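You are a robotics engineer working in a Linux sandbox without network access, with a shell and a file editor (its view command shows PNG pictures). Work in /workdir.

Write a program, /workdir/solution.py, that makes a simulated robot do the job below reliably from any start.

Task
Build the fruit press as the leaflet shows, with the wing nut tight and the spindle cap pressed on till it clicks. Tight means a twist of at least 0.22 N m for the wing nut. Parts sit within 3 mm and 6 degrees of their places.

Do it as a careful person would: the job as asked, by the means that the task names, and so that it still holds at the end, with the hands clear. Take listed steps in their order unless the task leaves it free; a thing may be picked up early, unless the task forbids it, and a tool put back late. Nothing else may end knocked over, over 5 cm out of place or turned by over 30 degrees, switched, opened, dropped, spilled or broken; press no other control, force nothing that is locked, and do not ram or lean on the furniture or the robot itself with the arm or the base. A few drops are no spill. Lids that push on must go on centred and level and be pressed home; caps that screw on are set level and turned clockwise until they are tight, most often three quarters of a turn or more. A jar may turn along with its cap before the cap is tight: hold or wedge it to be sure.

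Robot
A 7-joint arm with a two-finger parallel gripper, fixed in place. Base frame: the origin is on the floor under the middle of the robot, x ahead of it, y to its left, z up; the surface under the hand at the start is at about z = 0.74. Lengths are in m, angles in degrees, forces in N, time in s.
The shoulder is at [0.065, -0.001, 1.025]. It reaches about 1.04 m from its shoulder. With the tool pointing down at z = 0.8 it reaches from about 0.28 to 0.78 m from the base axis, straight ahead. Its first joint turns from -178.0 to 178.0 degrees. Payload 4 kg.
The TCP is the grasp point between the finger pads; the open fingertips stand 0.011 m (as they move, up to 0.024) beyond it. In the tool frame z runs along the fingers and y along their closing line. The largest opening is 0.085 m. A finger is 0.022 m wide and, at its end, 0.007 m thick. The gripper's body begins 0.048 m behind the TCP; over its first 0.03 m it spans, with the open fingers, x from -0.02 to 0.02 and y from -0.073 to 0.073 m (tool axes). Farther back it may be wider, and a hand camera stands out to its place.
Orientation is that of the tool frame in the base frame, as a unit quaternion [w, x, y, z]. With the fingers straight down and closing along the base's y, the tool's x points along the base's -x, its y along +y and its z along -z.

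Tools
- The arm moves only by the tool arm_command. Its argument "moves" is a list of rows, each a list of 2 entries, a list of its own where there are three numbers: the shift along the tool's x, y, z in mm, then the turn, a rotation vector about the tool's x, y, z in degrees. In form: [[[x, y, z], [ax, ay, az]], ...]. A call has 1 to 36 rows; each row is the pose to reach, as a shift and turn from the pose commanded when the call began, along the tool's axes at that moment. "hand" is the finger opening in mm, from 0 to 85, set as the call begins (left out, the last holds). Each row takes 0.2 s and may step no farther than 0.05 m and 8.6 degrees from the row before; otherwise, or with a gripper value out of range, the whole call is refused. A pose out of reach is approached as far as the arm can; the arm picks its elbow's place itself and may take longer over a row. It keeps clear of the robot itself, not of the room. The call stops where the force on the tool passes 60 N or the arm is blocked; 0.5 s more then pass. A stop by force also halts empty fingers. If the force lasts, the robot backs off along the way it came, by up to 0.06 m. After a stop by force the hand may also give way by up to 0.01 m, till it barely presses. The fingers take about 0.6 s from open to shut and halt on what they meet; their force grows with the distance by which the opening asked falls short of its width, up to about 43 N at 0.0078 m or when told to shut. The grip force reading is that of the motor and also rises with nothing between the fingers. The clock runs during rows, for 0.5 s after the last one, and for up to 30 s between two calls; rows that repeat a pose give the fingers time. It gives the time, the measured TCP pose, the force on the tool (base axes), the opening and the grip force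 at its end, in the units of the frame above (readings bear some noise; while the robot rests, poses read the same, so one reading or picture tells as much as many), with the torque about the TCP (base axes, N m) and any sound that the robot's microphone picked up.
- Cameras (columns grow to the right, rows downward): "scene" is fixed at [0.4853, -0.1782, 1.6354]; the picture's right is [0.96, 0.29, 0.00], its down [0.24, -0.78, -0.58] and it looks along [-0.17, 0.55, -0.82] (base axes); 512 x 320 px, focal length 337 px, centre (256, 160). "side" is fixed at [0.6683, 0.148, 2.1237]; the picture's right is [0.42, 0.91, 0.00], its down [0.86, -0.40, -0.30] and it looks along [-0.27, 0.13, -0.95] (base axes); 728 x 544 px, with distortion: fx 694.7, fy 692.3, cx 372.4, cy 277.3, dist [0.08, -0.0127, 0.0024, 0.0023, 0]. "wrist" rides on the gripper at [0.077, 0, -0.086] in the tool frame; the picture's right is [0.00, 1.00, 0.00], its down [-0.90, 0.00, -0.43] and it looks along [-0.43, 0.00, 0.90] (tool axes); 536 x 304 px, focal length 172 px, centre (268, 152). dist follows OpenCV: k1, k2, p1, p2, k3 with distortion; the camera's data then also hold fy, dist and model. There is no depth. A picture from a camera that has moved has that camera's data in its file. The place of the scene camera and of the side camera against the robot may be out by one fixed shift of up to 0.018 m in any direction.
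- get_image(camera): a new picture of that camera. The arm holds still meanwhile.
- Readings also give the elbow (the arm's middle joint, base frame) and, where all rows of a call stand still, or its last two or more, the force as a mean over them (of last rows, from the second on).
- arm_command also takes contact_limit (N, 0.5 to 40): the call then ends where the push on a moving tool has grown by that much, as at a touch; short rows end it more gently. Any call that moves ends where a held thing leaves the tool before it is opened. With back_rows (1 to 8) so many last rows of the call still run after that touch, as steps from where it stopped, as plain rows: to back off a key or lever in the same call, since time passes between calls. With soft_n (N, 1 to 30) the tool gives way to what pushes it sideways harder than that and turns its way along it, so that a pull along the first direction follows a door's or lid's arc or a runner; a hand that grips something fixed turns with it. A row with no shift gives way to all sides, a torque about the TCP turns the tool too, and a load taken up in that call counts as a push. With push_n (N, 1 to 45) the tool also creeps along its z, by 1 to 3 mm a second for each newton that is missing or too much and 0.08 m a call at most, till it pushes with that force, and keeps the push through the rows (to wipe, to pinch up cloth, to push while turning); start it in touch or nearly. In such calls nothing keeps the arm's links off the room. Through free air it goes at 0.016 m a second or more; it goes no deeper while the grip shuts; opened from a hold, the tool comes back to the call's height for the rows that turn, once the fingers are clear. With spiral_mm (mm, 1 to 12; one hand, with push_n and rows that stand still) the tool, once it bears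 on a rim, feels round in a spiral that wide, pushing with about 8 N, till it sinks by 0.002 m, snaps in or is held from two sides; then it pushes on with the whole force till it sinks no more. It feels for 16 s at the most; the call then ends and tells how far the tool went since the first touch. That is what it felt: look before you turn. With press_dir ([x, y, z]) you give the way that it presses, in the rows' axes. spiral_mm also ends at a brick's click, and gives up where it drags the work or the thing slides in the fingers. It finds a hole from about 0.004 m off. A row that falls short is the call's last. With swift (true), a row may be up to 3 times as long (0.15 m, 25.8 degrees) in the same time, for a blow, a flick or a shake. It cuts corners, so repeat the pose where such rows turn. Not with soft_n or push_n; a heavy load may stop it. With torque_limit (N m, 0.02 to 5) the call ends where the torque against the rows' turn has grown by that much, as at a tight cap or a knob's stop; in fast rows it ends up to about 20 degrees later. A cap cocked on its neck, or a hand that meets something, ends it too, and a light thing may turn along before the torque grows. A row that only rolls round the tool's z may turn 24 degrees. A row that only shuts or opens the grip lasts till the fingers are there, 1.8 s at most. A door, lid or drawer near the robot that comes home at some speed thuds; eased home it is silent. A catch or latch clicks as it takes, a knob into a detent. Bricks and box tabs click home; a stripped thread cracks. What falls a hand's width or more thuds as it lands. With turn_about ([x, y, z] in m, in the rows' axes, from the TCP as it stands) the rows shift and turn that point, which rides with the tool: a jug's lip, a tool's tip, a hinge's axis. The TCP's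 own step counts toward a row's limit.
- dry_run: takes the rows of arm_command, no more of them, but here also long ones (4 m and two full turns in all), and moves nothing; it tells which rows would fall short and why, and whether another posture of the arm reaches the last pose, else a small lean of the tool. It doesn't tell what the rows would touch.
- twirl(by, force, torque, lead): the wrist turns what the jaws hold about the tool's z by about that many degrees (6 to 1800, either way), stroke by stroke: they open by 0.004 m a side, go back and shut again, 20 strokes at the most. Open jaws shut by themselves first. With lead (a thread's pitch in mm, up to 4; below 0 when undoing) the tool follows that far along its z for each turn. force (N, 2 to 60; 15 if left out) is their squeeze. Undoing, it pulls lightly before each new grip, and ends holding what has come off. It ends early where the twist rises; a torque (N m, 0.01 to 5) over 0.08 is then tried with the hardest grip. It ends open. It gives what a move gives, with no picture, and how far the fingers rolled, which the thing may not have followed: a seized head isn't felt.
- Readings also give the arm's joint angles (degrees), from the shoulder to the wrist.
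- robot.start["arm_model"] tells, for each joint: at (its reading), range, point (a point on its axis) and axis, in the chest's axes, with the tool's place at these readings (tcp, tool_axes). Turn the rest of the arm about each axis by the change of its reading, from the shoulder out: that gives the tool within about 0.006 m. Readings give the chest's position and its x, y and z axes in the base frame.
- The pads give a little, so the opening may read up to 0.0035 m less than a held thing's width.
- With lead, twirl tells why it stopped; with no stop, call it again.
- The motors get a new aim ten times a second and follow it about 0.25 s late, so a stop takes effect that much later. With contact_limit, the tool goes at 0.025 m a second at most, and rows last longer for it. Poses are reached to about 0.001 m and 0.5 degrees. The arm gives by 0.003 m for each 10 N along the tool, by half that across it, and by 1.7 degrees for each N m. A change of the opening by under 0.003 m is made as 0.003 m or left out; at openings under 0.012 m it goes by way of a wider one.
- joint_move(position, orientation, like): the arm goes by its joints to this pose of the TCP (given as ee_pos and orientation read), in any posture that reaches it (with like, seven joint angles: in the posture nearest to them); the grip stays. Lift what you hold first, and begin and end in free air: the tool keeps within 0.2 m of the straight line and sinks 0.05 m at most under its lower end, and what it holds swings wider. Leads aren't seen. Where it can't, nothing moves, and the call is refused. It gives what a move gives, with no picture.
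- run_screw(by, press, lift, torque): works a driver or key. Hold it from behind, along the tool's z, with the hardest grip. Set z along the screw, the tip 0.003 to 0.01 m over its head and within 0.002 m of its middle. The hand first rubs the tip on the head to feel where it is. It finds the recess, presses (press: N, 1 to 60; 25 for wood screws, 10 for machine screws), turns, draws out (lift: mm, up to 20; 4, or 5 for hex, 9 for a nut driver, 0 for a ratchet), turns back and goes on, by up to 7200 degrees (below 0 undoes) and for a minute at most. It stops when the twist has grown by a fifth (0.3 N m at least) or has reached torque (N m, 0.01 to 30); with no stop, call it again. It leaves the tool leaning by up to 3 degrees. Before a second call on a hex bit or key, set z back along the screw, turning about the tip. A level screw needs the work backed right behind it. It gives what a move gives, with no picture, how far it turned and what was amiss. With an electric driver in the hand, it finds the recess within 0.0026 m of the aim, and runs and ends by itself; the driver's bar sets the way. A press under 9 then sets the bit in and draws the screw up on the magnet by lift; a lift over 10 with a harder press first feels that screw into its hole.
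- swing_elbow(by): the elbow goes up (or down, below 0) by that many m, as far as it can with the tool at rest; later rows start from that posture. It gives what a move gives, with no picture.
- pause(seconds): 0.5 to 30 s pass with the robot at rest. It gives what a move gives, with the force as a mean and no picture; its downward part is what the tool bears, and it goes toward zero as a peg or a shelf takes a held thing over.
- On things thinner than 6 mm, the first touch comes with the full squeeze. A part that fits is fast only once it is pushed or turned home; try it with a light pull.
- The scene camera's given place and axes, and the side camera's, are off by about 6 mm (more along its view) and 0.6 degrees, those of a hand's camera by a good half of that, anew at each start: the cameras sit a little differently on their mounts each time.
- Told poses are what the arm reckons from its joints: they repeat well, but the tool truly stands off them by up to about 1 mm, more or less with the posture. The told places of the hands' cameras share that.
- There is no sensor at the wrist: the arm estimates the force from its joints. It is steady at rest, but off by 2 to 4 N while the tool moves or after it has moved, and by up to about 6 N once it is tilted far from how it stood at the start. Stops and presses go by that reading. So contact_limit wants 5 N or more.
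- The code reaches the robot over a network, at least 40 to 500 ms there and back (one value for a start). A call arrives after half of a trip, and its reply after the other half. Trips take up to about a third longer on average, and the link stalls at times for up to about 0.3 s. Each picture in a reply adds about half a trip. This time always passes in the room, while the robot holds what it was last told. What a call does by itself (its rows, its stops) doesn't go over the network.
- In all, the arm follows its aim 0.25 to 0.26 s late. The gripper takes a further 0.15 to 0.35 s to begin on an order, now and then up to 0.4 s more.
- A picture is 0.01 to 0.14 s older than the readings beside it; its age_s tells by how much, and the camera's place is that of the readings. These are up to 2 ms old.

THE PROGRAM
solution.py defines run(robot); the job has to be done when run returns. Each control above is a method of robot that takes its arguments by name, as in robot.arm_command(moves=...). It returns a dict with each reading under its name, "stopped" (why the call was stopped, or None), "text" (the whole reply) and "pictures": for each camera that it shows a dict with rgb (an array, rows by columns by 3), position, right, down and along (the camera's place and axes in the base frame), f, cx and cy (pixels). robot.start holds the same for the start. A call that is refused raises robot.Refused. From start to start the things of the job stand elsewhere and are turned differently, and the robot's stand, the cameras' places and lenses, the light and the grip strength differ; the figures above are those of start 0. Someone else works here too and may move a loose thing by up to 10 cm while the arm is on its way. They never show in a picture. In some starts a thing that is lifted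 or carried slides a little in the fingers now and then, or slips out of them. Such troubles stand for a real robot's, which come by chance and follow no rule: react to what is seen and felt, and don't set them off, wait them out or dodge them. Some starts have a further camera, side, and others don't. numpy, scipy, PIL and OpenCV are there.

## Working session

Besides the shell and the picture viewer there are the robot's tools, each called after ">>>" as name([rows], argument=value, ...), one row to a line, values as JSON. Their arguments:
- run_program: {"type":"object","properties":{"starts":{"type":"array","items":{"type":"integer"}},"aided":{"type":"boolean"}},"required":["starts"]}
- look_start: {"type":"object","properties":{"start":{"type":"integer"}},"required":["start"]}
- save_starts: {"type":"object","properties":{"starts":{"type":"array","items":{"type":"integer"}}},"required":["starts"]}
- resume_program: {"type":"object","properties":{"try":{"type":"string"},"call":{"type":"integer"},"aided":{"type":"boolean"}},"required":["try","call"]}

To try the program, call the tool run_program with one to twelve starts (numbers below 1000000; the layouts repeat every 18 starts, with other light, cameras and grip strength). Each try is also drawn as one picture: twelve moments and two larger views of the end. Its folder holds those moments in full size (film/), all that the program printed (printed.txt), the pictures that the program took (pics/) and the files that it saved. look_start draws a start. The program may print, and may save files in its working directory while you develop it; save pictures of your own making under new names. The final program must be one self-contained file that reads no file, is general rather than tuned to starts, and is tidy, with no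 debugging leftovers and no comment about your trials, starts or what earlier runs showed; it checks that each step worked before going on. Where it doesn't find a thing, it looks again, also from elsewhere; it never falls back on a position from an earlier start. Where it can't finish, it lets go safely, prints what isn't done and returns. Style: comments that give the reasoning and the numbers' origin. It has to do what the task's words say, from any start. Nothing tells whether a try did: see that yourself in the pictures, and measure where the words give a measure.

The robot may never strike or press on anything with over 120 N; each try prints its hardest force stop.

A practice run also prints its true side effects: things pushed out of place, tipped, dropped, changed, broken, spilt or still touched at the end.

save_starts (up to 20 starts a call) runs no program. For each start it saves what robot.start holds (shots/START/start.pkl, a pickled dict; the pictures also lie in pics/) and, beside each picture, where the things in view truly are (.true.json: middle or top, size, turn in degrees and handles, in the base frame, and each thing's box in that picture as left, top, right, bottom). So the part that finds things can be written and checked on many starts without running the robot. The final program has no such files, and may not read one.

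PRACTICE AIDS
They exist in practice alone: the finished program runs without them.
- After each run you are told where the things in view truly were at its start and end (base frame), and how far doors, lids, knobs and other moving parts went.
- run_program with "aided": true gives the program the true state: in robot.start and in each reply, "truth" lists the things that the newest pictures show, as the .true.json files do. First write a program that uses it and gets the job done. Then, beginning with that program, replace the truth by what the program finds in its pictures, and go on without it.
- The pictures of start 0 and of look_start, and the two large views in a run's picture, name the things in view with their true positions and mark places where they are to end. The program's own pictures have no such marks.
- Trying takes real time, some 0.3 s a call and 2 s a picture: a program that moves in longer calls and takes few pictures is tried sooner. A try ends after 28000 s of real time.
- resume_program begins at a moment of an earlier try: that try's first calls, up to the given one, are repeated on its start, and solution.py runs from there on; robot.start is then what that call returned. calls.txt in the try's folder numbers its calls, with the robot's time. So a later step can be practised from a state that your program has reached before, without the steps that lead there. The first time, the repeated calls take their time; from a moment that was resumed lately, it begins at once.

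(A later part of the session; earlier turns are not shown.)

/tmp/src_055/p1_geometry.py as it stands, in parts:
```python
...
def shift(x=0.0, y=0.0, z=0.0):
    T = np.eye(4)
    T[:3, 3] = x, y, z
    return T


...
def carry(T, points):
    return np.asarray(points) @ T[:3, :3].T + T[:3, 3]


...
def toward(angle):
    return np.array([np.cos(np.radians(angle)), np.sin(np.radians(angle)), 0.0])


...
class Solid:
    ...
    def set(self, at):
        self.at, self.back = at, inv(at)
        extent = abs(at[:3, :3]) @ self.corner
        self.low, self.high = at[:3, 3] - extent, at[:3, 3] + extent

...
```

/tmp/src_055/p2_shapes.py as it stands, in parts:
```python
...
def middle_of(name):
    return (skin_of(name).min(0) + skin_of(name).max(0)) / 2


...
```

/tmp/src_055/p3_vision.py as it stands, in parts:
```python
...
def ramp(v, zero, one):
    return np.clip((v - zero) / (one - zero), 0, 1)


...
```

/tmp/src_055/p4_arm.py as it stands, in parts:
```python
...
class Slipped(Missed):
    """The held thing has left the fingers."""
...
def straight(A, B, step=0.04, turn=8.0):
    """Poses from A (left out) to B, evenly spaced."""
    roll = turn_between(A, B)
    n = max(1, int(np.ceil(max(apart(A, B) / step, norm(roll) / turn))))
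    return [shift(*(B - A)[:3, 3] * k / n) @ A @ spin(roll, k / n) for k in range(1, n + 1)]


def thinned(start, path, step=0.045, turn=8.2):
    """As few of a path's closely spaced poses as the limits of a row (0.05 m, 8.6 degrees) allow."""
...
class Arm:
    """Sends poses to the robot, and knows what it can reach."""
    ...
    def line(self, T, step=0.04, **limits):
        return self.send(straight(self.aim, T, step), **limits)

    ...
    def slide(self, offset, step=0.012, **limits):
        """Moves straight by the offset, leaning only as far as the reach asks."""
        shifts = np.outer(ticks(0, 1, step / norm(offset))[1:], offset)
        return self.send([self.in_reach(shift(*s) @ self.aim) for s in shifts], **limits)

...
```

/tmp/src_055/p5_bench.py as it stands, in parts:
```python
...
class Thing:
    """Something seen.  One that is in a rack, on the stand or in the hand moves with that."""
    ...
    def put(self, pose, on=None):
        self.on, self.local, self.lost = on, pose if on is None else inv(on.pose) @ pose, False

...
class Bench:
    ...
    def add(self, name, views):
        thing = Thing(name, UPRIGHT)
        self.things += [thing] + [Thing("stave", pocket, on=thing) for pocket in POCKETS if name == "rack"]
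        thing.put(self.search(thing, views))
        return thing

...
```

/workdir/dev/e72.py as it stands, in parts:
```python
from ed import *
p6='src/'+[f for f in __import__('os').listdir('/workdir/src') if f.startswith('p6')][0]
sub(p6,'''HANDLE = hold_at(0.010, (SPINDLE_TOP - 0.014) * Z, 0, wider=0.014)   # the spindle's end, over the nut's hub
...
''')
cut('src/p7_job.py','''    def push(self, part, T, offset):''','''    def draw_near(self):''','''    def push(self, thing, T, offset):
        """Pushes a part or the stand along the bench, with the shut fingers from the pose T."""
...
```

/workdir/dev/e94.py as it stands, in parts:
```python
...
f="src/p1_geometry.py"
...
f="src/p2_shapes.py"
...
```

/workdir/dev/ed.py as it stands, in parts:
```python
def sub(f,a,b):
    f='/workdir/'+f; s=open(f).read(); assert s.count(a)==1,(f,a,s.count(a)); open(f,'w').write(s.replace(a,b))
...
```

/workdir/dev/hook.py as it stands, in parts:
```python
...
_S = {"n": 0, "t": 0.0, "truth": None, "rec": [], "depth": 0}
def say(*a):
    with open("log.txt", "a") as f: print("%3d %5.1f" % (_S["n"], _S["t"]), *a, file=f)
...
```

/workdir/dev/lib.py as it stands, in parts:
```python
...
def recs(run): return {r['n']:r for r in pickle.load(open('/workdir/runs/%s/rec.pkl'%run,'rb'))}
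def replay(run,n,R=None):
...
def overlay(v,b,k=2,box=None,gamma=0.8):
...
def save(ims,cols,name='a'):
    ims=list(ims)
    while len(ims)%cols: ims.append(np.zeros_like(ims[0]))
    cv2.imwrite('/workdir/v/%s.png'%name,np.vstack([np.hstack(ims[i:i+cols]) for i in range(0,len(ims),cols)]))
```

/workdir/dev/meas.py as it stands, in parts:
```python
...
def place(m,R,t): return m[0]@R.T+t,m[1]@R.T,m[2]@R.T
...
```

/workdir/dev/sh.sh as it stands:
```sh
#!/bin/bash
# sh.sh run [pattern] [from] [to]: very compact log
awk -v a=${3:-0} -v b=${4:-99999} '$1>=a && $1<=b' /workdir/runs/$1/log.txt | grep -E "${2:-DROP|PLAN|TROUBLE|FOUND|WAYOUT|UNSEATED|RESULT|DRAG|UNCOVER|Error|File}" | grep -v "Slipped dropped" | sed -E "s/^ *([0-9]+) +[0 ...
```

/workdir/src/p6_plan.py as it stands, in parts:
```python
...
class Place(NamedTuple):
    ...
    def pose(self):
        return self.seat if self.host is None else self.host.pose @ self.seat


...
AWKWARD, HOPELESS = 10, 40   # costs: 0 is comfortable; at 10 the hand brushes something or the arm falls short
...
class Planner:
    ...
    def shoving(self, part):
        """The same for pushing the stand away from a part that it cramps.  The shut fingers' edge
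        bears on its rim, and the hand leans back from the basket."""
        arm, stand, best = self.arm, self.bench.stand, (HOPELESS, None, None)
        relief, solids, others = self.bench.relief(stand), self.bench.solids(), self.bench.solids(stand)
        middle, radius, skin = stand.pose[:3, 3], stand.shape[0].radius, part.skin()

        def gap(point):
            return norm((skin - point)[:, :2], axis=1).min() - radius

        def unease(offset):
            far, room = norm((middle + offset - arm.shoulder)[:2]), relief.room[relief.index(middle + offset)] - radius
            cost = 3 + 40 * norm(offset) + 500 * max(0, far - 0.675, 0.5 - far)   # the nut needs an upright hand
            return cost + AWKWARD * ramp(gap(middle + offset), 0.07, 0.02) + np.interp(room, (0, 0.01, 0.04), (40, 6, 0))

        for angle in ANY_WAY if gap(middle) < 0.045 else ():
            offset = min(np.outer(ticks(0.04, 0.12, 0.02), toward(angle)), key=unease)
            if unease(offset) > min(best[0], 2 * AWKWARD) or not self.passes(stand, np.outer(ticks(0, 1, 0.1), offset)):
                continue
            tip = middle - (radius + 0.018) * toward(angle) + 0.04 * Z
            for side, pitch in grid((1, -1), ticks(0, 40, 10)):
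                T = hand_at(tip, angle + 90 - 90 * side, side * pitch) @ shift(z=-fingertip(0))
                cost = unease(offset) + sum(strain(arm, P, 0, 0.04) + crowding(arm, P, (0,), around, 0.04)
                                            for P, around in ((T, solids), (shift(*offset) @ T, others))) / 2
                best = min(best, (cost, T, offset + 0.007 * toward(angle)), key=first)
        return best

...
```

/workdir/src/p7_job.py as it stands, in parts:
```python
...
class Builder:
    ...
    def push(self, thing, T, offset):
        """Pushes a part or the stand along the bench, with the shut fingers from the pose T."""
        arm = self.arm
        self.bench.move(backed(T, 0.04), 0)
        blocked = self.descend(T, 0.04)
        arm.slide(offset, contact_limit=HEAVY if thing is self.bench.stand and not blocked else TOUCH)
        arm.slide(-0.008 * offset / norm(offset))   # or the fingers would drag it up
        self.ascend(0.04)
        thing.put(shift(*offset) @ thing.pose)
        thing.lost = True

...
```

```bash
cd /workdir/dev; cat > e73.py <<'E'
from ed import *
p6='src/'+[f for f in __import__('os').listdir('/workdir/src') if f.startswith('p6')][0]
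sub(p6,'''                best = min(best, (cost, T, offset + 0.007 * toward(angle)), key=first)''','''                # The fingers start 0.007 off the rim, and the arm gives by about 0.013.
                best = min(best, (cost, T, offset + 0.02 * toward(angle)), key=first)''')
sub('src/p7_job.py','''        arm.slide(-0.008 * offset / norm(offset))   # or the fingers would drag it up
''','''        arm.line(shift(*0.35 * (T - arm.aim)[:3, 3]) @ arm.aim)   # back, or the fingers would drag it up
''')
sub('src/p7_job.py','''        thing.put(shift(*offset) @ thing.pose)
        thing.lost''','''        thing.put(shift(*0.85 * offset) @ thing.pose)
        thing.lost''') if 0 else None
E
python3 e73.py; cat drop2.py; echo ------; cat drop3.py; awk 'length>120{print FILENAME": "FNR}' ../src/*.py
```

```text
# ---- practice: let parts fall in motion at a random point of the carry
import random as _random
_D = {"r": None, "seen": set(), "res": [], "open": None}
_lower0 = Builder.lower
def _lower_drop(self, part, place):
    arm = self.arm
    r = _D["r"] = _D["r"] or _random.Random(int(1e9 * part.pose[0, 3]))
    if place.host is self.bench.stand:
        if _D["open"] and _D["open"][0] is part:
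            say("RESULT ok", part.name, _S["n"] - _D["open"][1]); _D["res"].append("%s+%d" % (part.name, _S["n"] - _D["open"][1])); _D["open"] = None
        if id(part) not in _D["seen"] and not _D["open"]:
            _D["seen"].add(id(part))
            if r.random() < _P.get(part.name, 0.5):
                old = arm.send; _D["open"] = part, _S["n"]
                def send(rows, opening=None, **k):
                    del arm.send
                    n = r.randrange(1, max(2, len(rows) - 3))
                    old(rows[:n]); old(rows[n:n + 3] or rows[-1:], arm.gap + 0.012); say("DROP", part.name, np.round(part.middle, 3), "row", n, len(rows), "off %.3f" % norm((part.middle - self.bench.stand.pose[:3, 3])[:2]))
                    raise Slipped("dropped")
                arm.send = send
    return _lower0(self, part, place)
Builder.lower = _lower_drop
_leave0 = Builder.leave
def _leave(self):
    print(*_D["res"], "OPEN " + _D["open"][0].name if _D["open"] else ""); _leave0(self)
Builder.leave = _leave
_P = {"stave": 0.12}
------

# ---- practice: let parts fall in motion at a random point of the carry
import random as _random
_D = {"r": None, "seen": set(), "res": [], "open": None}
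_lower0 = Builder.lower
def _lower_drop(self, part, place):
    arm = self.arm
    r = _D["r"] = _D["r"] or _random.Random(int(1e9 * part.pose[0, 3]))
    if place.host is self.bench.stand:
        if _D["open"] and _D["open"][0] is part:
            say("RESULT ok", part.name, _S["n"] - _D["open"][1]); _D["res"].append("%s+%d" % (part.name, _S["n"] - _D["open"][1])); _D["open"] = None
        if id(part) not in _D["seen"] and not _D["open"]:
            _D["seen"].add(id(part))
            if r.random() < _P.get(part.name, 0.0):
                old = arm.send; _D["open"] = part, _S["n"]
                def send(rows, opening=None, **k):
                    del arm.send
                    n = r.randrange(1, max(2, len(rows) - 3))
                    old(rows[:n]); old(rows[n:n + 3] or rows[-1:], arm.gap + 0.012); say("DROP", part.name, np.round(part.middle, 3), "row", n, len(rows), "off %.3f" % norm((part.middle - self.bench.stand.pose[:3, 3])[:2]))
                    raise Slipped("dropped")
                arm.send = send
    return _lower0(self, part, place)
Builder.lower = _lower_drop
_leave0 = Builder.leave
def _leave(self):
    print(*_D["res"], "OPEN " + _D["open"][0].name if _D["open"] else ""); _leave0(self)
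Builder.leave = _leave
_P = {"stave": 0.3}
class _Over(Exception): pass
_look3 = Arm.look
def _look4(self):
    if _S["n"] > 750: raise _Over
    return _look3(self)
Arm.look = _look4
_catch0 = Builder.catch_up
def _catch(self):
    if self.jobs[-1][0].name == "hoop": raise Stuck("enough")
    _catch0(self)
Builder.catch_up = _catch
../src/p6_plan.py: 325
```

```bash
cd /workdir/dev; cat > e74.py <<'E'
from ed import *
sub('src/p6_plan.py','''            return cost + AWKWARD * ramp(gap(middle + offset), 0.07, 0.02) + np.interp(room, (0, 0.01, 0.04), (40, 6, 0))
''','''            cost += AWKWARD * ramp(gap(middle + offset), 0.07, 0.02)
            return cost + np.interp(room, (0, 0.01, 0.04), (HOPELESS, 6, 0))
''')
E
python3 e74.py; cat > drop4.py <<'E'

# ---- practice: shove the stand at odd moments, and let parts fall beside it
import random as _random
_D = {"r": None, "seen": set(), "res": [], "open": None, "k": 0}
def _rng(x):
    if not _D["r"]:
        r = _D["r"] = _random.Random(int(1e9 * x)); _D["when"] = (r.randrange(3, 12), r.randrange(13, 18))
    return _D["r"]
_lower0 = Builder.lower
def _lower_drop(self, part, place):
    arm, r = self.arm, _rng(part.pose[0, 3])
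    if place.host is self.bench.stand:
        if _D["open"] and _D["open"][0] is part:
            say("RESULT ok", part.name, _S["n"] - _D["open"][1]); _D["res"].append("%s+%d" % (part.name, _S["n"] - _D["open"][1])); _D["open"] = None
        if id(part) not in _D["seen"] and not _D["open"]:
            _D["seen"].add(id(part))
            if r.random() < _P.get(part.name, 0.0):
                old = arm.send; _D["open"] = part, _S["n"]
                def send(rows, opening=None, **k):
                    del arm.send
                    rows = [P for A, B in zip([arm.aim] + rows, rows) for P in straight(A, B, 0.012)]
                    d = [norm((carry(P @ part.local, middle_of(part.name)) - self.bench.stand.pose[:3, 3])[:2]) for P in rows]
                    n = 1 + int(np.argmin(abs(np.array(d) - 0.113)))
                    old(thinned(arm.aim, rows[:n])); old([rows[n - 1]] * 2, arm.gap + 0.012); say("DROP", part.name, np.round(part.middle, 3), "off %.3f" % d[n - 1])
                    raise Slipped("dropped")
                arm.send = send
    return _lower0(self, part, place)
Builder.lower = _lower_drop
_adv0 = Builder.advance
def _adv(self, part, seat):
    r, stand = _rng(part.pose[0, 3]), self.bench.stand
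    if id(part) not in _D["seen"] and _D["k"] < 2 and len(_D["seen"]) >= _D["when"][_D["k"]]:
        _D["k"] += 1
        for _ in range(4):
            fake = Thing("cap", shift(*(stand.pose[:3, 3] + 0.125 * toward(r.uniform(0, 360)))))
            cost, T, offset = self.planner.shoving(fake)
            if cost < 20:
                _D["res"].append("shove@" + part.name); return self.push(stand, T, offset)
    return _adv0(self, part, seat)
Builder.advance = _adv
_leave0 = Builder.leave
def _leave(self):
    print(*_D["res"], "OPEN " + _D["open"][0].name if _D["open"] else ""); _leave0(self)
Builder.leave = _leave
_P = {"stave": 0.1, "collar": 0.4, "nut": 0.3, "cap": 0.4}
class _Over(Exception): pass
_look3 = Arm.look
def _look4(self):
    if _S["n"] > 720: raise _Over
    return _look3(self)
Arm.look = _look4
E
cd ..; ./mk.sh dev/hook.py dev/drop4.py
```

```text
2399 solution.py
```

>>> run_program(starts=[8013,8014,8015,8016,8017,8018])

```text
start 8013: the program ran to its end; ended at 1023 s after 500 calls; force stops 0; side effects: none; picture: runs/060_start8013/film.png
truly, at the start (base frame, m): press stand middle [0.423, 0.511, 0.847], turned 21.0 degrees; drain disc middle [0.225, 0.388, 0.752], turned -50.0 degrees; pressing plate middle [0.731, 0.106, 0.782], turned 146.0 degrees; basket hoop middle [0.076, 0.741, 0.748], turned 87.0 degrees; pressing block middle [0.508, 0.357, 0.75], turned 43.0 degrees; thrust collar middle [0.382, 0.254, 0.745], turned -76.0 degrees; oak stave middle [0.256, 0.629, 0.793], turned -42.0 degrees; oak stave middle [0.617, 0.247, 0.793], turned -45.0 degrees; oak stave middle [0.167, 0.531, 0.793], turned -42.0 degrees; oak stave middle [0.524, 0.153, 0.793], turned -45.0 degrees; oak stave middle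 [0.648, 0.278, 0.793], turned -45.0 degrees; oak stave middle [0.197, 0.564, 0.793], turned -42.0 degrees; oak stave middle [0.555, 0.184, 0.793], turned -45.0 degrees; oak stave middle [0.108, 0.466, 0.793], turned -42.0 degrees; oak stave middle [0.227, 0.596, 0.793], turned -42.0 degrees; oak stave middle [0.586, 0.216, 0.793], turned -45.0 degrees
truly, at the end (base frame, m): press stand middle [0.372, 0.5, 0.847], turned 25.0 degrees; drain disc middle [0.366, 0.511, 0.794], turned -69.0 degrees; pressing plate middle [0.366, 0.511, 0.848], turned -129.0 degrees; basket hoop middle [0.366, 0.512, 0.872], turned 62.0 degrees; pressing block middle [0.366, 0.511, 0.901], turned 25.0 degrees; thrust collar middle [0.366, 0.512, 0.916], turned -62.0 degrees; oak stave middle [0.371, 0.57, 0.829], turned -5.0 degrees; oak stave middle [0.4, 0.559, 0.829], turned -35.0 degrees; oak stave middle [0.309, 0.516, 0.829], turned 85.0 degrees; oak stave middle [0.391, 0.459, 0.829], turned 25.0 degrees; oak stave middle [0.419, 0.536, 0.829], turned -65.0 degrees; oak stave middle [0.319, 0.544, 0.829], turned 55.0 degrees; oak stave middle [0.414, 0.478, 0.829], turned -125.0 degrees; oak stave middle [0.334, 0.464, 0.829], turned -35.0 degrees; oak stave middle [0.341, 0.564, 0.829], turned 25.0 degrees; oak stave middle [0.424, 0.506, 0.829], turned -95.0 degrees
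The fruit press is built.
stave+50 stave+25 shove@stave shove@plate collar+39 
t 1023

start 8014: the program ran to its end; ended at 888 s after 451 calls; force stops 0; side effects: fp cap on the floor; picture: runs/060_start8014/film.png
truly, at the start (base frame, m): press stand middle [0.476, 0.464, 0.847], turned 131.0 degrees; drain disc middle [0.394, 0.648, 0.752], turned -62.0 degrees; pressing plate middle [0.721, 0.285, 0.782], turned -121.0 degrees; basket hoop middle [0.135, 0.785, 0.748], turned -34.0 degrees; pressing block middle [0.58, 0.14, 0.75], turned -24.0 degrees; thrust collar middle [0.319, 0.559, 0.745], turned 9.0 degrees; oak stave middle [0.23, 0.658, 0.793], turned -46.0 degrees; oak stave middle [0.571, 0.314, 0.793], turned -43.0 degrees; oak stave middle [0.135, 0.566, 0.793], turned -46.0 degrees; oak stave middle [0.482, 0.217, 0.793], turned -43.0 degrees; oak stave middle [0.601, 0.346, 0.793], turned -43.0 degrees; oak stave middle [0.167, 0.597, 0.793], turned -46.0 degrees; oak stave middle [0.512, 0.249, 0.793], turned -43.0 degrees; oak stave middle [0.072, 0.504, 0.793], turned -46.0 degrees; oak stave middle [0.198, 0.627, 0.793], turned -46.0 degrees; oak stave middle [0.541, 0.282, 0.793], turned -43.0 degrees
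truly, at the end (base frame, m): press stand middle [0.494, 0.48, 0.847], turned 121.0 degrees; drain disc middle [0.482, 0.473, 0.794], turned -107.0 degrees; pressing plate middle [0.482, 0.473, 0.848], turned -134.0 degrees; basket hoop middle [0.484, 0.475, 0.872], turned -49.0 degrees; pressing block middle [0.483, 0.474, 0.901], turned 40.0 degrees; thrust collar middle [0.483, 0.474, 0.916], turned -12.0 degrees; oak stave middle [0.511, 0.524, 0.829], turned -29.0 degrees; oak stave middle [0.532, 0.503, 0.829], turned -59.0 degrees; oak stave middle [0.433, 0.502, 0.829], turned -119.0 degrees; oak stave middle [0.483, 0.416, 0.829], turned 1.0 degrees; oak stave middle [0.54, 0.474, 0.829], turned -89.0 degrees; oak stave middle [0.454, 0.523, 0.829], turned -149.0 degrees; oak stave middle [0.512, 0.424, 0.829], turned -149.0 degrees; oak stave middle [0.433, 0.444, 0.829], turned -59.0 degrees; oak stave middle [0.482, 0.531, 0.829], turned 0.0 degrees; oak stave middle [0.533, 0.445, 0.829], turned -119.0 degrees
Stopped, as the cap is out of the hand's reach.  Not fitted: cap
shove@stave stave+44 shove@block OPEN cap
t 888

start 8015: the program ran to its end; ended at 1241 s after 542 calls; force stops 0; side effects: none; picture: runs/060_start8015/film.png
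truly, at the start (base frame, m): press stand middle [0.488, 0.532, 0.847], turned -129.0 degrees; drain disc middle [0.343, 0.409, 0.752], turned -19.0 degrees; pressing plate middle [0.807, 0.279, 0.782], turned -156.0 degrees; basket hoop middle [0.247, 0.84, 0.748], turned -118.0 degrees; pressing block middle [0.658, 0.126, 0.75], turned -110.0 degrees; thrust collar middle [0.105, 0.545, 0.745], turned -8.0 degrees; oak stave middle [0.363, 0.689, 0.793], turned -45.0 degrees; oak stave middle [0.672, 0.36, 0.793], turned -40.0 degrees; oak stave middle [0.269, 0.596, 0.793], turned -45.0 degrees; oak stave middle [0.587, 0.259, 0.793], turned -40.0 degrees; oak stave middle [0.701, 0.394, 0.793], turned -40.0 degrees; oak stave middle [0.3, 0.627, 0.793], turned -45.0 degrees; oak stave middle [0.616, 0.293, 0.793], turned -40.0 degrees; oak stave middle [0.206, 0.534, 0.793], turned -45.0 degrees; oak stave middle [0.331, 0.658, 0.793], turned -45.0 degrees; oak stave middle [0.644, 0.326, 0.793], turned -40.0 degrees
truly, at the end (base frame, m): press stand middle [0.413, 0.527, 0.847], turned -141.0 degrees; drain disc middle [0.422, 0.517, 0.794], turned -41.0 degrees; pressing plate middle [0.422, 0.517, 0.848], turned -161.0 degrees; basket hoop middle [0.421, 0.518, 0.872], turned -141.0 degrees; pressing block middle [0.422, 0.517, 0.901], turned -141.0 degrees; thrust collar middle [0.42, 0.517, 0.916], turned 2.0 degrees; oak stave middle [0.466, 0.553, 0.829], turned -51.0 degrees; oak stave middle [0.475, 0.496, 0.829], turned -112.0 degrees; oak stave middle [0.385, 0.562, 0.829], turned 39.0 degrees; oak stave middle [0.401, 0.463, 0.829], turned -21.0 degrees; oak stave middle [0.478, 0.526, 0.829], turned -80.0 degrees; oak stave middle [0.412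, 0.574, 0.829], turned 9.0 degrees; oak stave middle [0.43, 0.46, 0.829], turned 9.0 degrees; oak stave middle [0.364, 0.507, 0.829], turned -81.0 degrees; oak stave middle [0.442, 0.571, 0.829], turned -21.0 degrees; oak stave middle [0.458, 0.472, 0.829], turned -141.0 degrees
The fruit press is built.
shove@stave stave+24 shove@block collar+25 nut+65 
t 1241

start 8016: the program ran to its end; ended at 792 s after 405 calls; force stops 0; side effects: none; picture: runs/060_start8016/film.png
truly, at the start (base frame, m): press stand middle [0.329, 0.561, 0.847], turned -122.0 degrees; drain disc middle [0.147, 0.473, 0.752], turned -73.0 degrees; pressing plate middle [0.717, 0.301, 0.782], turned 105.0 degrees; basket hoop middle [0.053, 0.759, 0.748], turned 79.0 degrees; pressing block middle [0.49, 0.421, 0.75], turned -123.0 degrees; thrust collar middle [0.361, 0.21, 0.745], turned -136.0 degrees; oak stave middle [0.216, 0.702, 0.793], turned -43.0 degrees; oak stave middle [0.582, 0.344, 0.793], turned -57.0 degrees; oak stave middle [0.126, 0.605, 0.793], turned -43.0 degrees; oak stave middle [0.471, 0.272, 0.793], turned -57.0 degrees; oak stave middle [0.619, 0.368, 0.793], turned -57.0 degrees; oak stave middle [0.156, 0.637, 0.793], turned -43.0 degrees; oak stave middle [0.508, 0.296, 0.793], turned -57.0 degrees; oak stave middle [0.067, 0.54, 0.793], turned -43.0 degrees; oak stave middle [0.186, 0.669, 0.793], turned -43.0 degrees; oak stave middle [0.545, 0.32, 0.793], turned -57.0 degrees
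truly, at the end (base frame, m): press stand middle [0.327, 0.549, 0.847], turned -124.0 degrees; drain disc middle [0.338, 0.541, 0.794], turned -62.0 degrees; pressing plate middle [0.338, 0.542, 0.848], turned -178.0 degrees; basket hoop middle [0.338, 0.541, 0.872], turned 45.0 degrees; pressing block middle [0.339, 0.542, 0.901], turned -124.0 degrees; thrust collar middle [0.338, 0.542, 0.916], turned -76.0 degrees; oak stave middle [0.37, 0.59, 0.829], turned 146.0 degrees; oak stave middle [0.396, 0.537, 0.829], turned -94.0 degrees; oak stave middle [0.29, 0.574, 0.829], turned -124.0 degrees; oak stave middle [0.334, 0.484, 0.829], turned -4.0 degrees; oak stave middle [0.39, 0.567, 0.829], turned -64.0 degrees; oak stave middle [0.313, 0.594, 0.829], turned 26.0 degrees; oak stave middle [0.363, 0.49, 0.829], turned -154.0 degrees; oak stave middle [0.286, 0.516, 0.829], turned -64.0 degrees; oak stave middle [0.342, 0.599, 0.829], turned -4.0 degrees; oak stave middle [0.386, 0.509, 0.829], turned -124.0 degrees
The fruit press is built.
shove@stave shove@plate collar+25 
t 792

start 8017: the program ran to its end; ended at 913 s after 423 calls; force stops 0; side effects: none; picture: runs/060_start8017/film.png
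truly, at the start (base frame, m): press stand middle [0.428, 0.474, 0.847], turned -44.0 degrees; drain disc middle [0.194, 0.414, 0.752], turned -41.0 degrees; pressing plate middle [0.652, 0.115, 0.782], turned 3.0 degrees; basket hoop middle [0.104, 0.764, 0.748], turned -158.0 degrees; pressing block middle [0.731, 0.309, 0.75], turned 172.0 degrees; thrust collar middle [0.31, 0.341, 0.745], turned 88.0 degrees; oak stave middle [0.335, 0.745, 0.793], turned -28.0 degrees; oak stave middle [0.613, 0.367, 0.793], turned -34.0 degrees; oak stave middle [0.273, 0.628, 0.793], turned -28.0 degrees; oak stave middle [0.539, 0.258, 0.793], turned -34.0 degrees; oak stave middle [0.638, 0.404, 0.793], turned -34.0 degrees; oak stave middle [0.294, 0.667, 0.793], turned -28.0 degrees; oak stave middle [0.564, 0.294, 0.793], turned -34.0 degrees; oak stave middle [0.232, 0.551, 0.793], turned -28.0 degrees; oak stave middle [0.315, 0.706, 0.793], turned -28.0 degrees; oak stave middle [0.588, 0.331, 0.793], turned -34.0 degrees
truly, at the end (base frame, m): press stand middle [0.424, 0.471, 0.847], turned -46.0 degrees; drain disc middle [0.433, 0.479, 0.794], turned -43.0 degrees; pressing plate middle [0.433, 0.479, 0.848], turned 19.0 degrees; basket hoop middle [0.434, 0.48, 0.872], turned 170.0 degrees; pressing block middle [0.433, 0.48, 0.901], turned 134.0 degrees; thrust collar middle [0.433, 0.479, 0.916], turned 66.0 degrees; oak stave middle [0.392, 0.521, 0.829], turned -136.0 degrees; oak stave middle [0.474, 0.52, 0.829], turned -46.0 degrees; oak stave middle [0.448, 0.535, 0.829], turned -16.0 degrees; oak stave middle [0.447, 0.424, 0.829], turned 14.0 degrees; oak stave middle [0.489, 0.494, 0.829], turned 104.0 degrees; oak stave middle [0.391, 0.439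, 0.829], turned -46.0 degrees; oak stave middle [0.473, 0.438, 0.829], turned -136.0 degrees; oak stave middle [0.377, 0.465, 0.829], turned -76.0 degrees; oak stave middle [0.418, 0.535, 0.829], turned -166.0 degrees; oak stave middle [0.488, 0.464, 0.829], turned -106.0 degrees
The fruit press is built.
shove@stave shove@hoop collar+24 cap+36 
t 913

start 8018: the program ran to its end; ended at 1103 s after 490 calls; force stops 0; side effects: none; picture: runs/060_start8018/film.png
truly, at the start (base frame, m): press stand middle [0.378, 0.497, 0.847], turned -50.0 degrees; drain disc middle [0.155, 0.439, 0.752], turned -39.0 degrees; pressing plate middle [0.511, 0.043, 0.782], turned 143.0 degrees; basket hoop middle [-0.014, 0.733, 0.748], turned -12.0 degrees; pressing block middle [0.309, 0.31, 0.75], turned -12.0 degrees; thrust collar middle [0.201, 0.537, 0.745], turned 38.0 degrees; oak stave middle [0.207, 0.697, 0.793], turned -38.0 degrees; oak stave middle [0.656, 0.303, 0.793], turned -56.0 degrees; oak stave middle [0.125, 0.593, 0.793], turned -38.0 degrees; oak stave middle [0.547, 0.228, 0.793], turned -56.0 degrees; oak stave middle [0.692, 0.327, 0.793], turned -56.0 degrees; oak stave middle [0.152, 0.628, 0.793], turned -38.0 degrees; oak stave middle [0.583, 0.253, 0.793], turned -56.0 degrees; oak stave middle [0.071, 0.524, 0.793], turned -38.0 degrees; oak stave middle [0.18, 0.662, 0.793], turned -38.0 degrees; oak stave middle [0.619, 0.278, 0.793], turned -56.0 degrees
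truly, at the end (base frame, m): press stand middle [0.261, 0.463, 0.847], turned -51.0 degrees; drain disc middle [0.271, 0.472, 0.794], turned -31.0 degrees; pressing plate middle [0.271, 0.472, 0.848], turned -132.0 degrees; basket hoop middle [0.271, 0.473, 0.872], turned -33.0 degrees; pressing block middle [0.271, 0.471, 0.901], turned -50.0 degrees; thrust collar middle [0.272, 0.472, 0.916], turned 16.0 degrees; oak stave middle [0.262, 0.529, 0.829], turned -171.0 degrees; oak stave middle [0.316, 0.509, 0.829], turned -51.0 degrees; oak stave middle [0.217, 0.492, 0.829], turned -111.0 degrees; oak stave middle [0.307, 0.427, 0.829], turned -141.0 degrees; oak stave middle [0.25, 0.418, 0.829], turned -21.0 degrees; oak stave middle [0.235, 0.517, 0.829], turned 39.0 degrees; oak stave middle [0.325, 0.451, 0.829], turned -111.0 degrees; oak stave middle [0.226, 0.435, 0.829], turned -51.0 degrees; oak stave middle [0.292, 0.526, 0.829], turned -21.0 degrees; oak stave middle [0.328, 0.481, 0.829], turned -81.0 degrees
The fruit press is built.
shove@stave stave+24 collar+24 shove@nut nut+35 cap+24 
t 1103
```

```bash
cd /workdir; for r in runs/060_start*; do echo "== $r"; W=130 dev/sh.sh $(basename $r) "DROP|SHOVEPLAN|DRAGPLAN|TROUBLE|FOUND|UNSEATED|RESULT|DRAG |UNCOVER|Error|File|CL40|limit': 40"; done
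```

```text
== runs/060_start8013
38 DROP stave [.532 .514 .866] off .113
55 stave FOUND [.4934 .5856 .745 ] 90 (- -)
55 DRAGPLAN stave 40 1.3s
55 SHOVEPLAN stave 9.7 [-.0966 -.0259 . ] 0 .6s
55 DRAG stand
58 send 9 - CL40 [.4346 .5253 .8038] err [6.0 -1.1 -.5] 1.0 F [9.9 2.2 -2.4] Tz -.11 gap .0 
70 stand FOUND [.3389 .4898 .8475] 0 (- -)
86 RESULT ok stave 50
143 DROP stave [.22 .524 .943] off .116
160 stave FOUND [.222 .5225 .7607] 71 (- -)
166 RESULT ok stave 25
216 SHOVEPLAN cap 12.7 [-.04 -.0693 . ] 0 .3s
216 DRAG stand
219 send 7 - CL40 [.3522 .5346 .8068] err [3.4 6.1 2.8] 1.1 F [6.0 12.2 1.0] Tz -.01 gap .0 
231 stand FOUND [.3095 .4314 .8475] 0 (- -)
287 UNSEATED hoop ([-2.6 .5 .2] [.0 .0 -.0])
300 SHOVEPLAN cap 5.4 [.08 . . ] 30 .4s
300 DRAG stand
303 send 7 - CL40 [.2515 .4461 .8002] err [-10.3 1.4 -.6] 1.0 F [-15.3 -1.0 1.7] Tz -.32 gap .0 
325 stand FOUND [.3718 .4314 .8475] 0 (- -)
356 DROP collar [.376 .329 .979] off .114
373 collar FOUND [.3763 .3296 .745 ] 0 (- -)
373 DRAGPLAN collar 13.4 (15 ([.3424 .3094 .7691]) ([.09 . . ])) 1.7s
373 SHOVEPLAN collar 6.3 [. .08 . ] 10 .5s
373 DRAG stand
376 send 7 - CL40 [.3671 .4032 .8017] err [1.1 -6.7 -2.0] 1.2 F [-.5 -11.1 .5] Tz -.18 gap .0 
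388 stand FOUND [.3719 .4989 .8475] 0 (- -)
393 RESULT ok collar 39
== runs/060_start8014
109 SHOVEPLAN cap 6.4 [-.06 . . ] 0 .9s
109 DRAG stand
112 send 5 - CL40 [.5272 .45 .8052] err [10.0 -4.5 1.2] 1.2 F [11.4 -3.0 -.6] Tz .04 gap .0 
124 stand FOUND [.4362 .4649 .8475] 0 (- -)
167 DROP stave [.427 .569 .943] off .111
184 stave FOUND [.4847 .5887 .745 ] 90 (- -)
209 RESULT ok stave 44
259 SHOVEPLAN cap 5.4 [.0773 .0207 . ] 20 .3s
259 DRAG stand
263 send 7 - CL40 [.3753 .448 .8011] err [-12.0 1.2 -1.5] 1.4 F [-16.6 -6.6 4.8] Tz -.04 gap .0 
275 stand FOUND [.4888 .4668 .8475] 0 (- -)
392 DROP cap [.408 .383 .983] off .117
449 TROUBLE Buried the cap is nowhere to be seen
449 UNCOVER cap
449 TROUBLE Stuck the cap is out of the hand's reach
== runs/060_start8015
75 SHOVEPLAN cap 10.0 [ .03 -.052 . ] 0 1.2s
75 DRAG stand
78 send 5 - CL40 [.4676 .5737 .8048] err [-5.1 6.2 .8] .5 F [-5.7 9.4 .0] Tz .19 gap .0 
90 stand FOUND [.5067 .4921 .8475] 0 (- -)
142 TROUBLE Missed the stave does not go home
225 DROP stave [.412 .533 .944] off .116
242 stave FOUND [.4123 .5339 .787 ] 0 (- -)
247 RESULT ok stave 24
308 SHOVEPLAN cap 9.7 [-.1159 .0311 . ] 0 .7s
308 DRAG stand
311 send 10 - CL40 [.5165 .4788 .8042] err [8.8 -5.7 .2] .8 F [10.2 -2.6 .1] Tz .09 gap .0 
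323 stand FOUND [.4118 .5292 .8475] 0 (- -)
342 DROP collar [.309 .499 .978] off .114
359 collar FOUND [.3088 .4994 .745 ] 0 (- -)
365 RESULT ok collar 25
381 DROP nut [.47 .417 .987] off .111
398 nut FOUND [.4988 .2106 .7508] 142 (- -)
398 DRAGPLAN nut 1.4 (0 ([.5166 .1798 .767 ]) ([-.045 .0779 . ])) .3s
398 SHOVEPLAN nut 40 - .0s
398 DRAG nut
419 nut FOUND [.4584 .2856 .7505] 136 (- -)
444 RESULT ok nut 65
== runs/060_start8016
77 SHOVEPLAN cap 6.1 [-.0773 -.0207 . ] 0 .8s
77 DRAG stand
80 send 7 - CL40 [.3793 .5606 .8068] err [10.4 -1.6 2.6] 1.3 F [12.5 1.4 -1.6] Tz -.06 gap .0 
92 stand FOUND [.266 .5473 .8475] 0 (- -)
214 SHOVEPLAN cap 5.4 [.08 . . ] 30 .3s
214 DRAG stand
218 send 7 - CL40 [.2245 .5396 .8008] err [-10.5 .7 -.0] 1.0 F [-11.8 -2.3 -1.3] Tz .04 gap .0 
230 stand FOUND [.3255 .5489 .8475] 0 (- -)
261 DROP collar [.37 .427 .978] off .118
278 collar FOUND [.3754 .4289 .745 ] 0 (- -)
284 RESULT ok collar 25
== runs/060_start8017
100 SHOVEPLAN cap 6.3 [-.08 . . ] 0 1.1s
100 DRAG stand
103 send 7 - CL40 [.4746 .4816 .806] err [7.7 -1.3 1.8] 1.0 F [10.5 1.0 -.7] Tz -.21 gap .0 
115 stand FOUND [.3601 .4711 .8475] 0 (- -)
189 SHOVEPLAN cap 5.4 [.08 . . ] 30 .2s
189 DRAG stand
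193 send 7 - CL40 [.3181 .4824 .7999] err [-9.7 1.2 -.9] 1.0 F [-13.3 -.1 -1.7] Tz -.32 gap .0 
205 stand FOUND [.4217 .4691 .8475] 0 (- -)
257 DROP collar [.359 .396 .978] off .112
274 collar FOUND [.3172 .4202 .745 ] 0 (- -)
279 RESULT ok collar 24
376 DROP cap [.375 .378 .983] off .117
393 cap FOUND [.375 .3782 .75 ] 0 (- -)
410 RESULT ok cap 36
== runs/060_start8018
53 SHOVEPLAN cap 5.9 [-.0693 -.04 . ] 0 .8s
53 DRAG stand
56 send 7 - CL40 [.422 .5215 .8054] err [7.7 .7 1.3] 1.0 F [9.1 6.5 -1.1] Tz -.09 gap .0 
68 stand FOUND [.3221 .4629 .8475] 0 (- -)
196 DROP stave [.38 .372 .943] off .111
213 stave FOUND [.3797 .3794 .7878] 10 (- -)
218 RESULT ok stave 24
276 DROP collar [.229 .524 .979] off .117
293 collar FOUND [.2289 .5244 .745 ] 0 (- -)
298 RESULT ok collar 24
307 SHOVEPLAN cap 6.0 [-.08 . . ] 30 1.0s
307 DRAG stand
310 send 7 - CL40 [.3845 .47 .8024] err [10.0 -2.2 1.6] 1.2 F [15.4 .6 -1.5] Tz .03 gap .0 
322 stand FOUND [.26 .4636 .8475] 0 (- -)
342 DROP nut [.322 .371 .987] off .113
359 nut FOUND [.3223 .3707 .7534] 0 (- -)
375 RESULT ok nut 35
455 DROP cap [.376 .42 .983] off .117
472 cap FOUND [.3756 .4202 .75 ] 0 (- -)
477 RESULT ok cap 24
```

```bash
cd /workdir; grep -n -A22 "^def find_spout" src/p3*.py; grep -n -A16 "^def likeness" src/p3*.py;  W=150 dev/sh.sh 060_start8014 "follow stand|follow block|FOUND|SEATED block" 259 330; W=150 dev/sh.sh 060_start8013 "follow stand|FOUND|TROUBLE|follow hoop|PLAN" 280 330
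```

```text
366:def find_spout(views, T, step, around=()):
367-    """The stand's slots repeat every 30 degrees and are faint from afar.  Its spout tells how it
368-    is turned; that is tried in steps from the pose T."""
369-    tray, spout = placed(SHAPES["stand"][:3], T), SHAPES["stand"][3:4]
370-    return max((T @ spin(Z, a) for a in range(0, 360, step)),
371-               key=lambda P: likeness(views, spout, P, tray + list(around)))
372-
373-
374-def find_leaflet(views, places, turns):
375-    """The leaflet is too big to be seen whole.  Gives the pose in which the most of its outline
376-    is white just inside and not white just outside."""
377-    face = SHAPES["leaflet"][0]
378-    rim = grid(ticks(-1, 0.2, 0.15), ticks(-1, 1, 0.15), [0])
379-    rim = rim[(abs(rim) > 0.99).any(1)]
380-    inner, outer = (carry(face.at, rim * (face.half + margin)) for margin in (-0.01, 0.01))
381-    scores = np.zeros((len(turns), len(places)))
382-    for view in views:
383-        probes = view.probe_map("pale")
384-        for row, angle in zip(scores, turns):
385-            on, off = (sample(probes, view.project(carry(spin(Z, angle), p) + places[:, None])) for p in (inner, outer))
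386-            row += ((on[..., 0] - off[..., 0]) * on[..., 2] * off[..., 2]).sum(1)
387-    turn, place = np.unravel_index(scores.argmax(), scores.shape)
388-    return shift(*places[place]) @ spin(Z, turns[turn])
323:def likeness(views, shape, T, around=()):
324-    """How well a thing's outline holds its colour in and leaves it out beside, up to 1."""
325-    solids = placed(shape, T)
326-    coloured = painted(solids)
327-    skin, tally = np.vstack([s.surface(0.01) for s in coloured]), np.zeros((2, 3))
328-    before = list(around) + [s for s in solids if s.at[2, 3] > skin[:, 2].max()]
329-    for view in views:
330-        uv = view.project(skin)
331-        low, high = np.maximum(uv.min(0) - 8, 0), np.minimum(uv.max(0) + 8, view.rgb.shape[1::-1])
332-        if (high - low < 10).any():
333-            continue
334-        axes = [np.arange(a, b, 1 + (high - low).max() // 90) for a, b in zip(low, high)]
335-        uv, size = grid(*axes), [len(a) for a in axes]
336-        rays, depths = view.rays(uv), norm(skin - view.eye, axis=1)
337-        rays /= norm(rays, axis=1)[:, None]
338-        mask = hidden(view.eye + rays * (depths.max() + 0.001), view.eye, coloured).reshape(size).astype(np.uint8)
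339-        inside = cv2.erode(mask, np.ones((2, 2))).ravel() > 0
259 follow stand True share .71 ([.9 -.4 .0] [.0 .0 .1]) [.4242 .4567 .8475] 
275 stand FOUND [.4888 .4668 .8475] 0 (- -)
277 follow block True share (.76 .71) ([-.1 .1 .0] [.0 .0 -.2]) [.5804 .1391 .75 ] 
282 follow stand True share .53 ([1.2 -4.6 .0] [.0 .0 -4.1]) [.4832 .4744 .8475] 
284 follow stand True share .55 ([-.3 -.1 .0] [.0 .0 -.2]) [.483 .4742 .8475] 
289 follow stand True share .54 ([.3 -.0 .0] [.0 .0 -.4]) [.4833 .4743 .8475] 
289 follow block True share .37 ([.7 .3 -1.0] [-.0 -.0 .5]) [.483 .4736 .9 ] 
289 SEATED block ([-.7 -.3 -1.0] [-.0 .0 -179.5])
296 follow stand True share .57 ([-.2 .2 .0] [.0 .0 -.7]) [.483 .4744 .8475] 
301 follow stand True share .54 ([.2 .1 .0] [.0 .0 -.4]) [.4831 .4746 .8475] 
308 follow stand True share .52 ([.1 -.0 .0] [.0 .0 -.7]) [.4832 .4746 .8475] 
311 follow stand True share .52 ([.0 -.0 .0] [.0 .0 -.5]) [.4832 .4746 .8475] 
281 follow stand True share .61 ([-.6 .1 .0] [.0 .0 -.0]) [.3023 .4438 .8475] 
287 follow stand True share .49 ([.1 -.4 .0] [.0 .0 -.0]) [.3026 .4435 .8475] 
287 follow hoop True share .68 ([-2.6 .5 .2] [.0 .0 -.0]) [.3001 .4429 .8724] 
287 PLAN hoop cost 4.1/2.4 pitch 28 w 16 slant 28 [.3 .443 .872] -> stand [.303 .444 .864] tilt 0 2.7s
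289 follow stand True share .54 ([.9 .2 .0] [.0 .0 .0]) [.3033 .4441 .8475] 
289 follow hoop True share .69 ([-1.2 .3 .5] [.0 -.0 -.0]) [.2996 .4432 .8729] 
294 follow stand True share .64 ([.2 .4 .0] [.0 .0 .1]) [.3034 .4446 .8475] 
300 follow stand True share .59 ([.5 -.1 .0] [.0 .0 -.3]) [.3038 .4447 .8475] 
300 follow hoop True share .69 ([-.2 .7 .5] [.0 -.0 .0]) [.3041 .4454 .8727] 
300 SHOVEPLAN cap 5.4 [.08 . . ] 30 .4s
325 stand FOUND [.3718 .4314 .8475] 0 (- -)
325 PLAN plate cost 2.7/1.9 pitch 38 w 24 slant 38 [.731 .106 .782] -> stand [.366 .444 .806] tilt 0 .7s
```

```bash
cd /workdir/dev; cat > t73.py <<'E'
from lib import *
run='060_start8014'; R=recs(run); print([n for n in R if 260<n<300])
ns=[n for n in R if 263<n<=275]; after=min(n for n in R if n>275)
_,b=replay(run,after,R)
save([overlay(replay(run,n,R)[0],b,1) for n in ns],3)
E
python3 t73.py
```

```text
[267, 269, 271, 273, 275, 277, 282, 284, 289, 291, 296]
```

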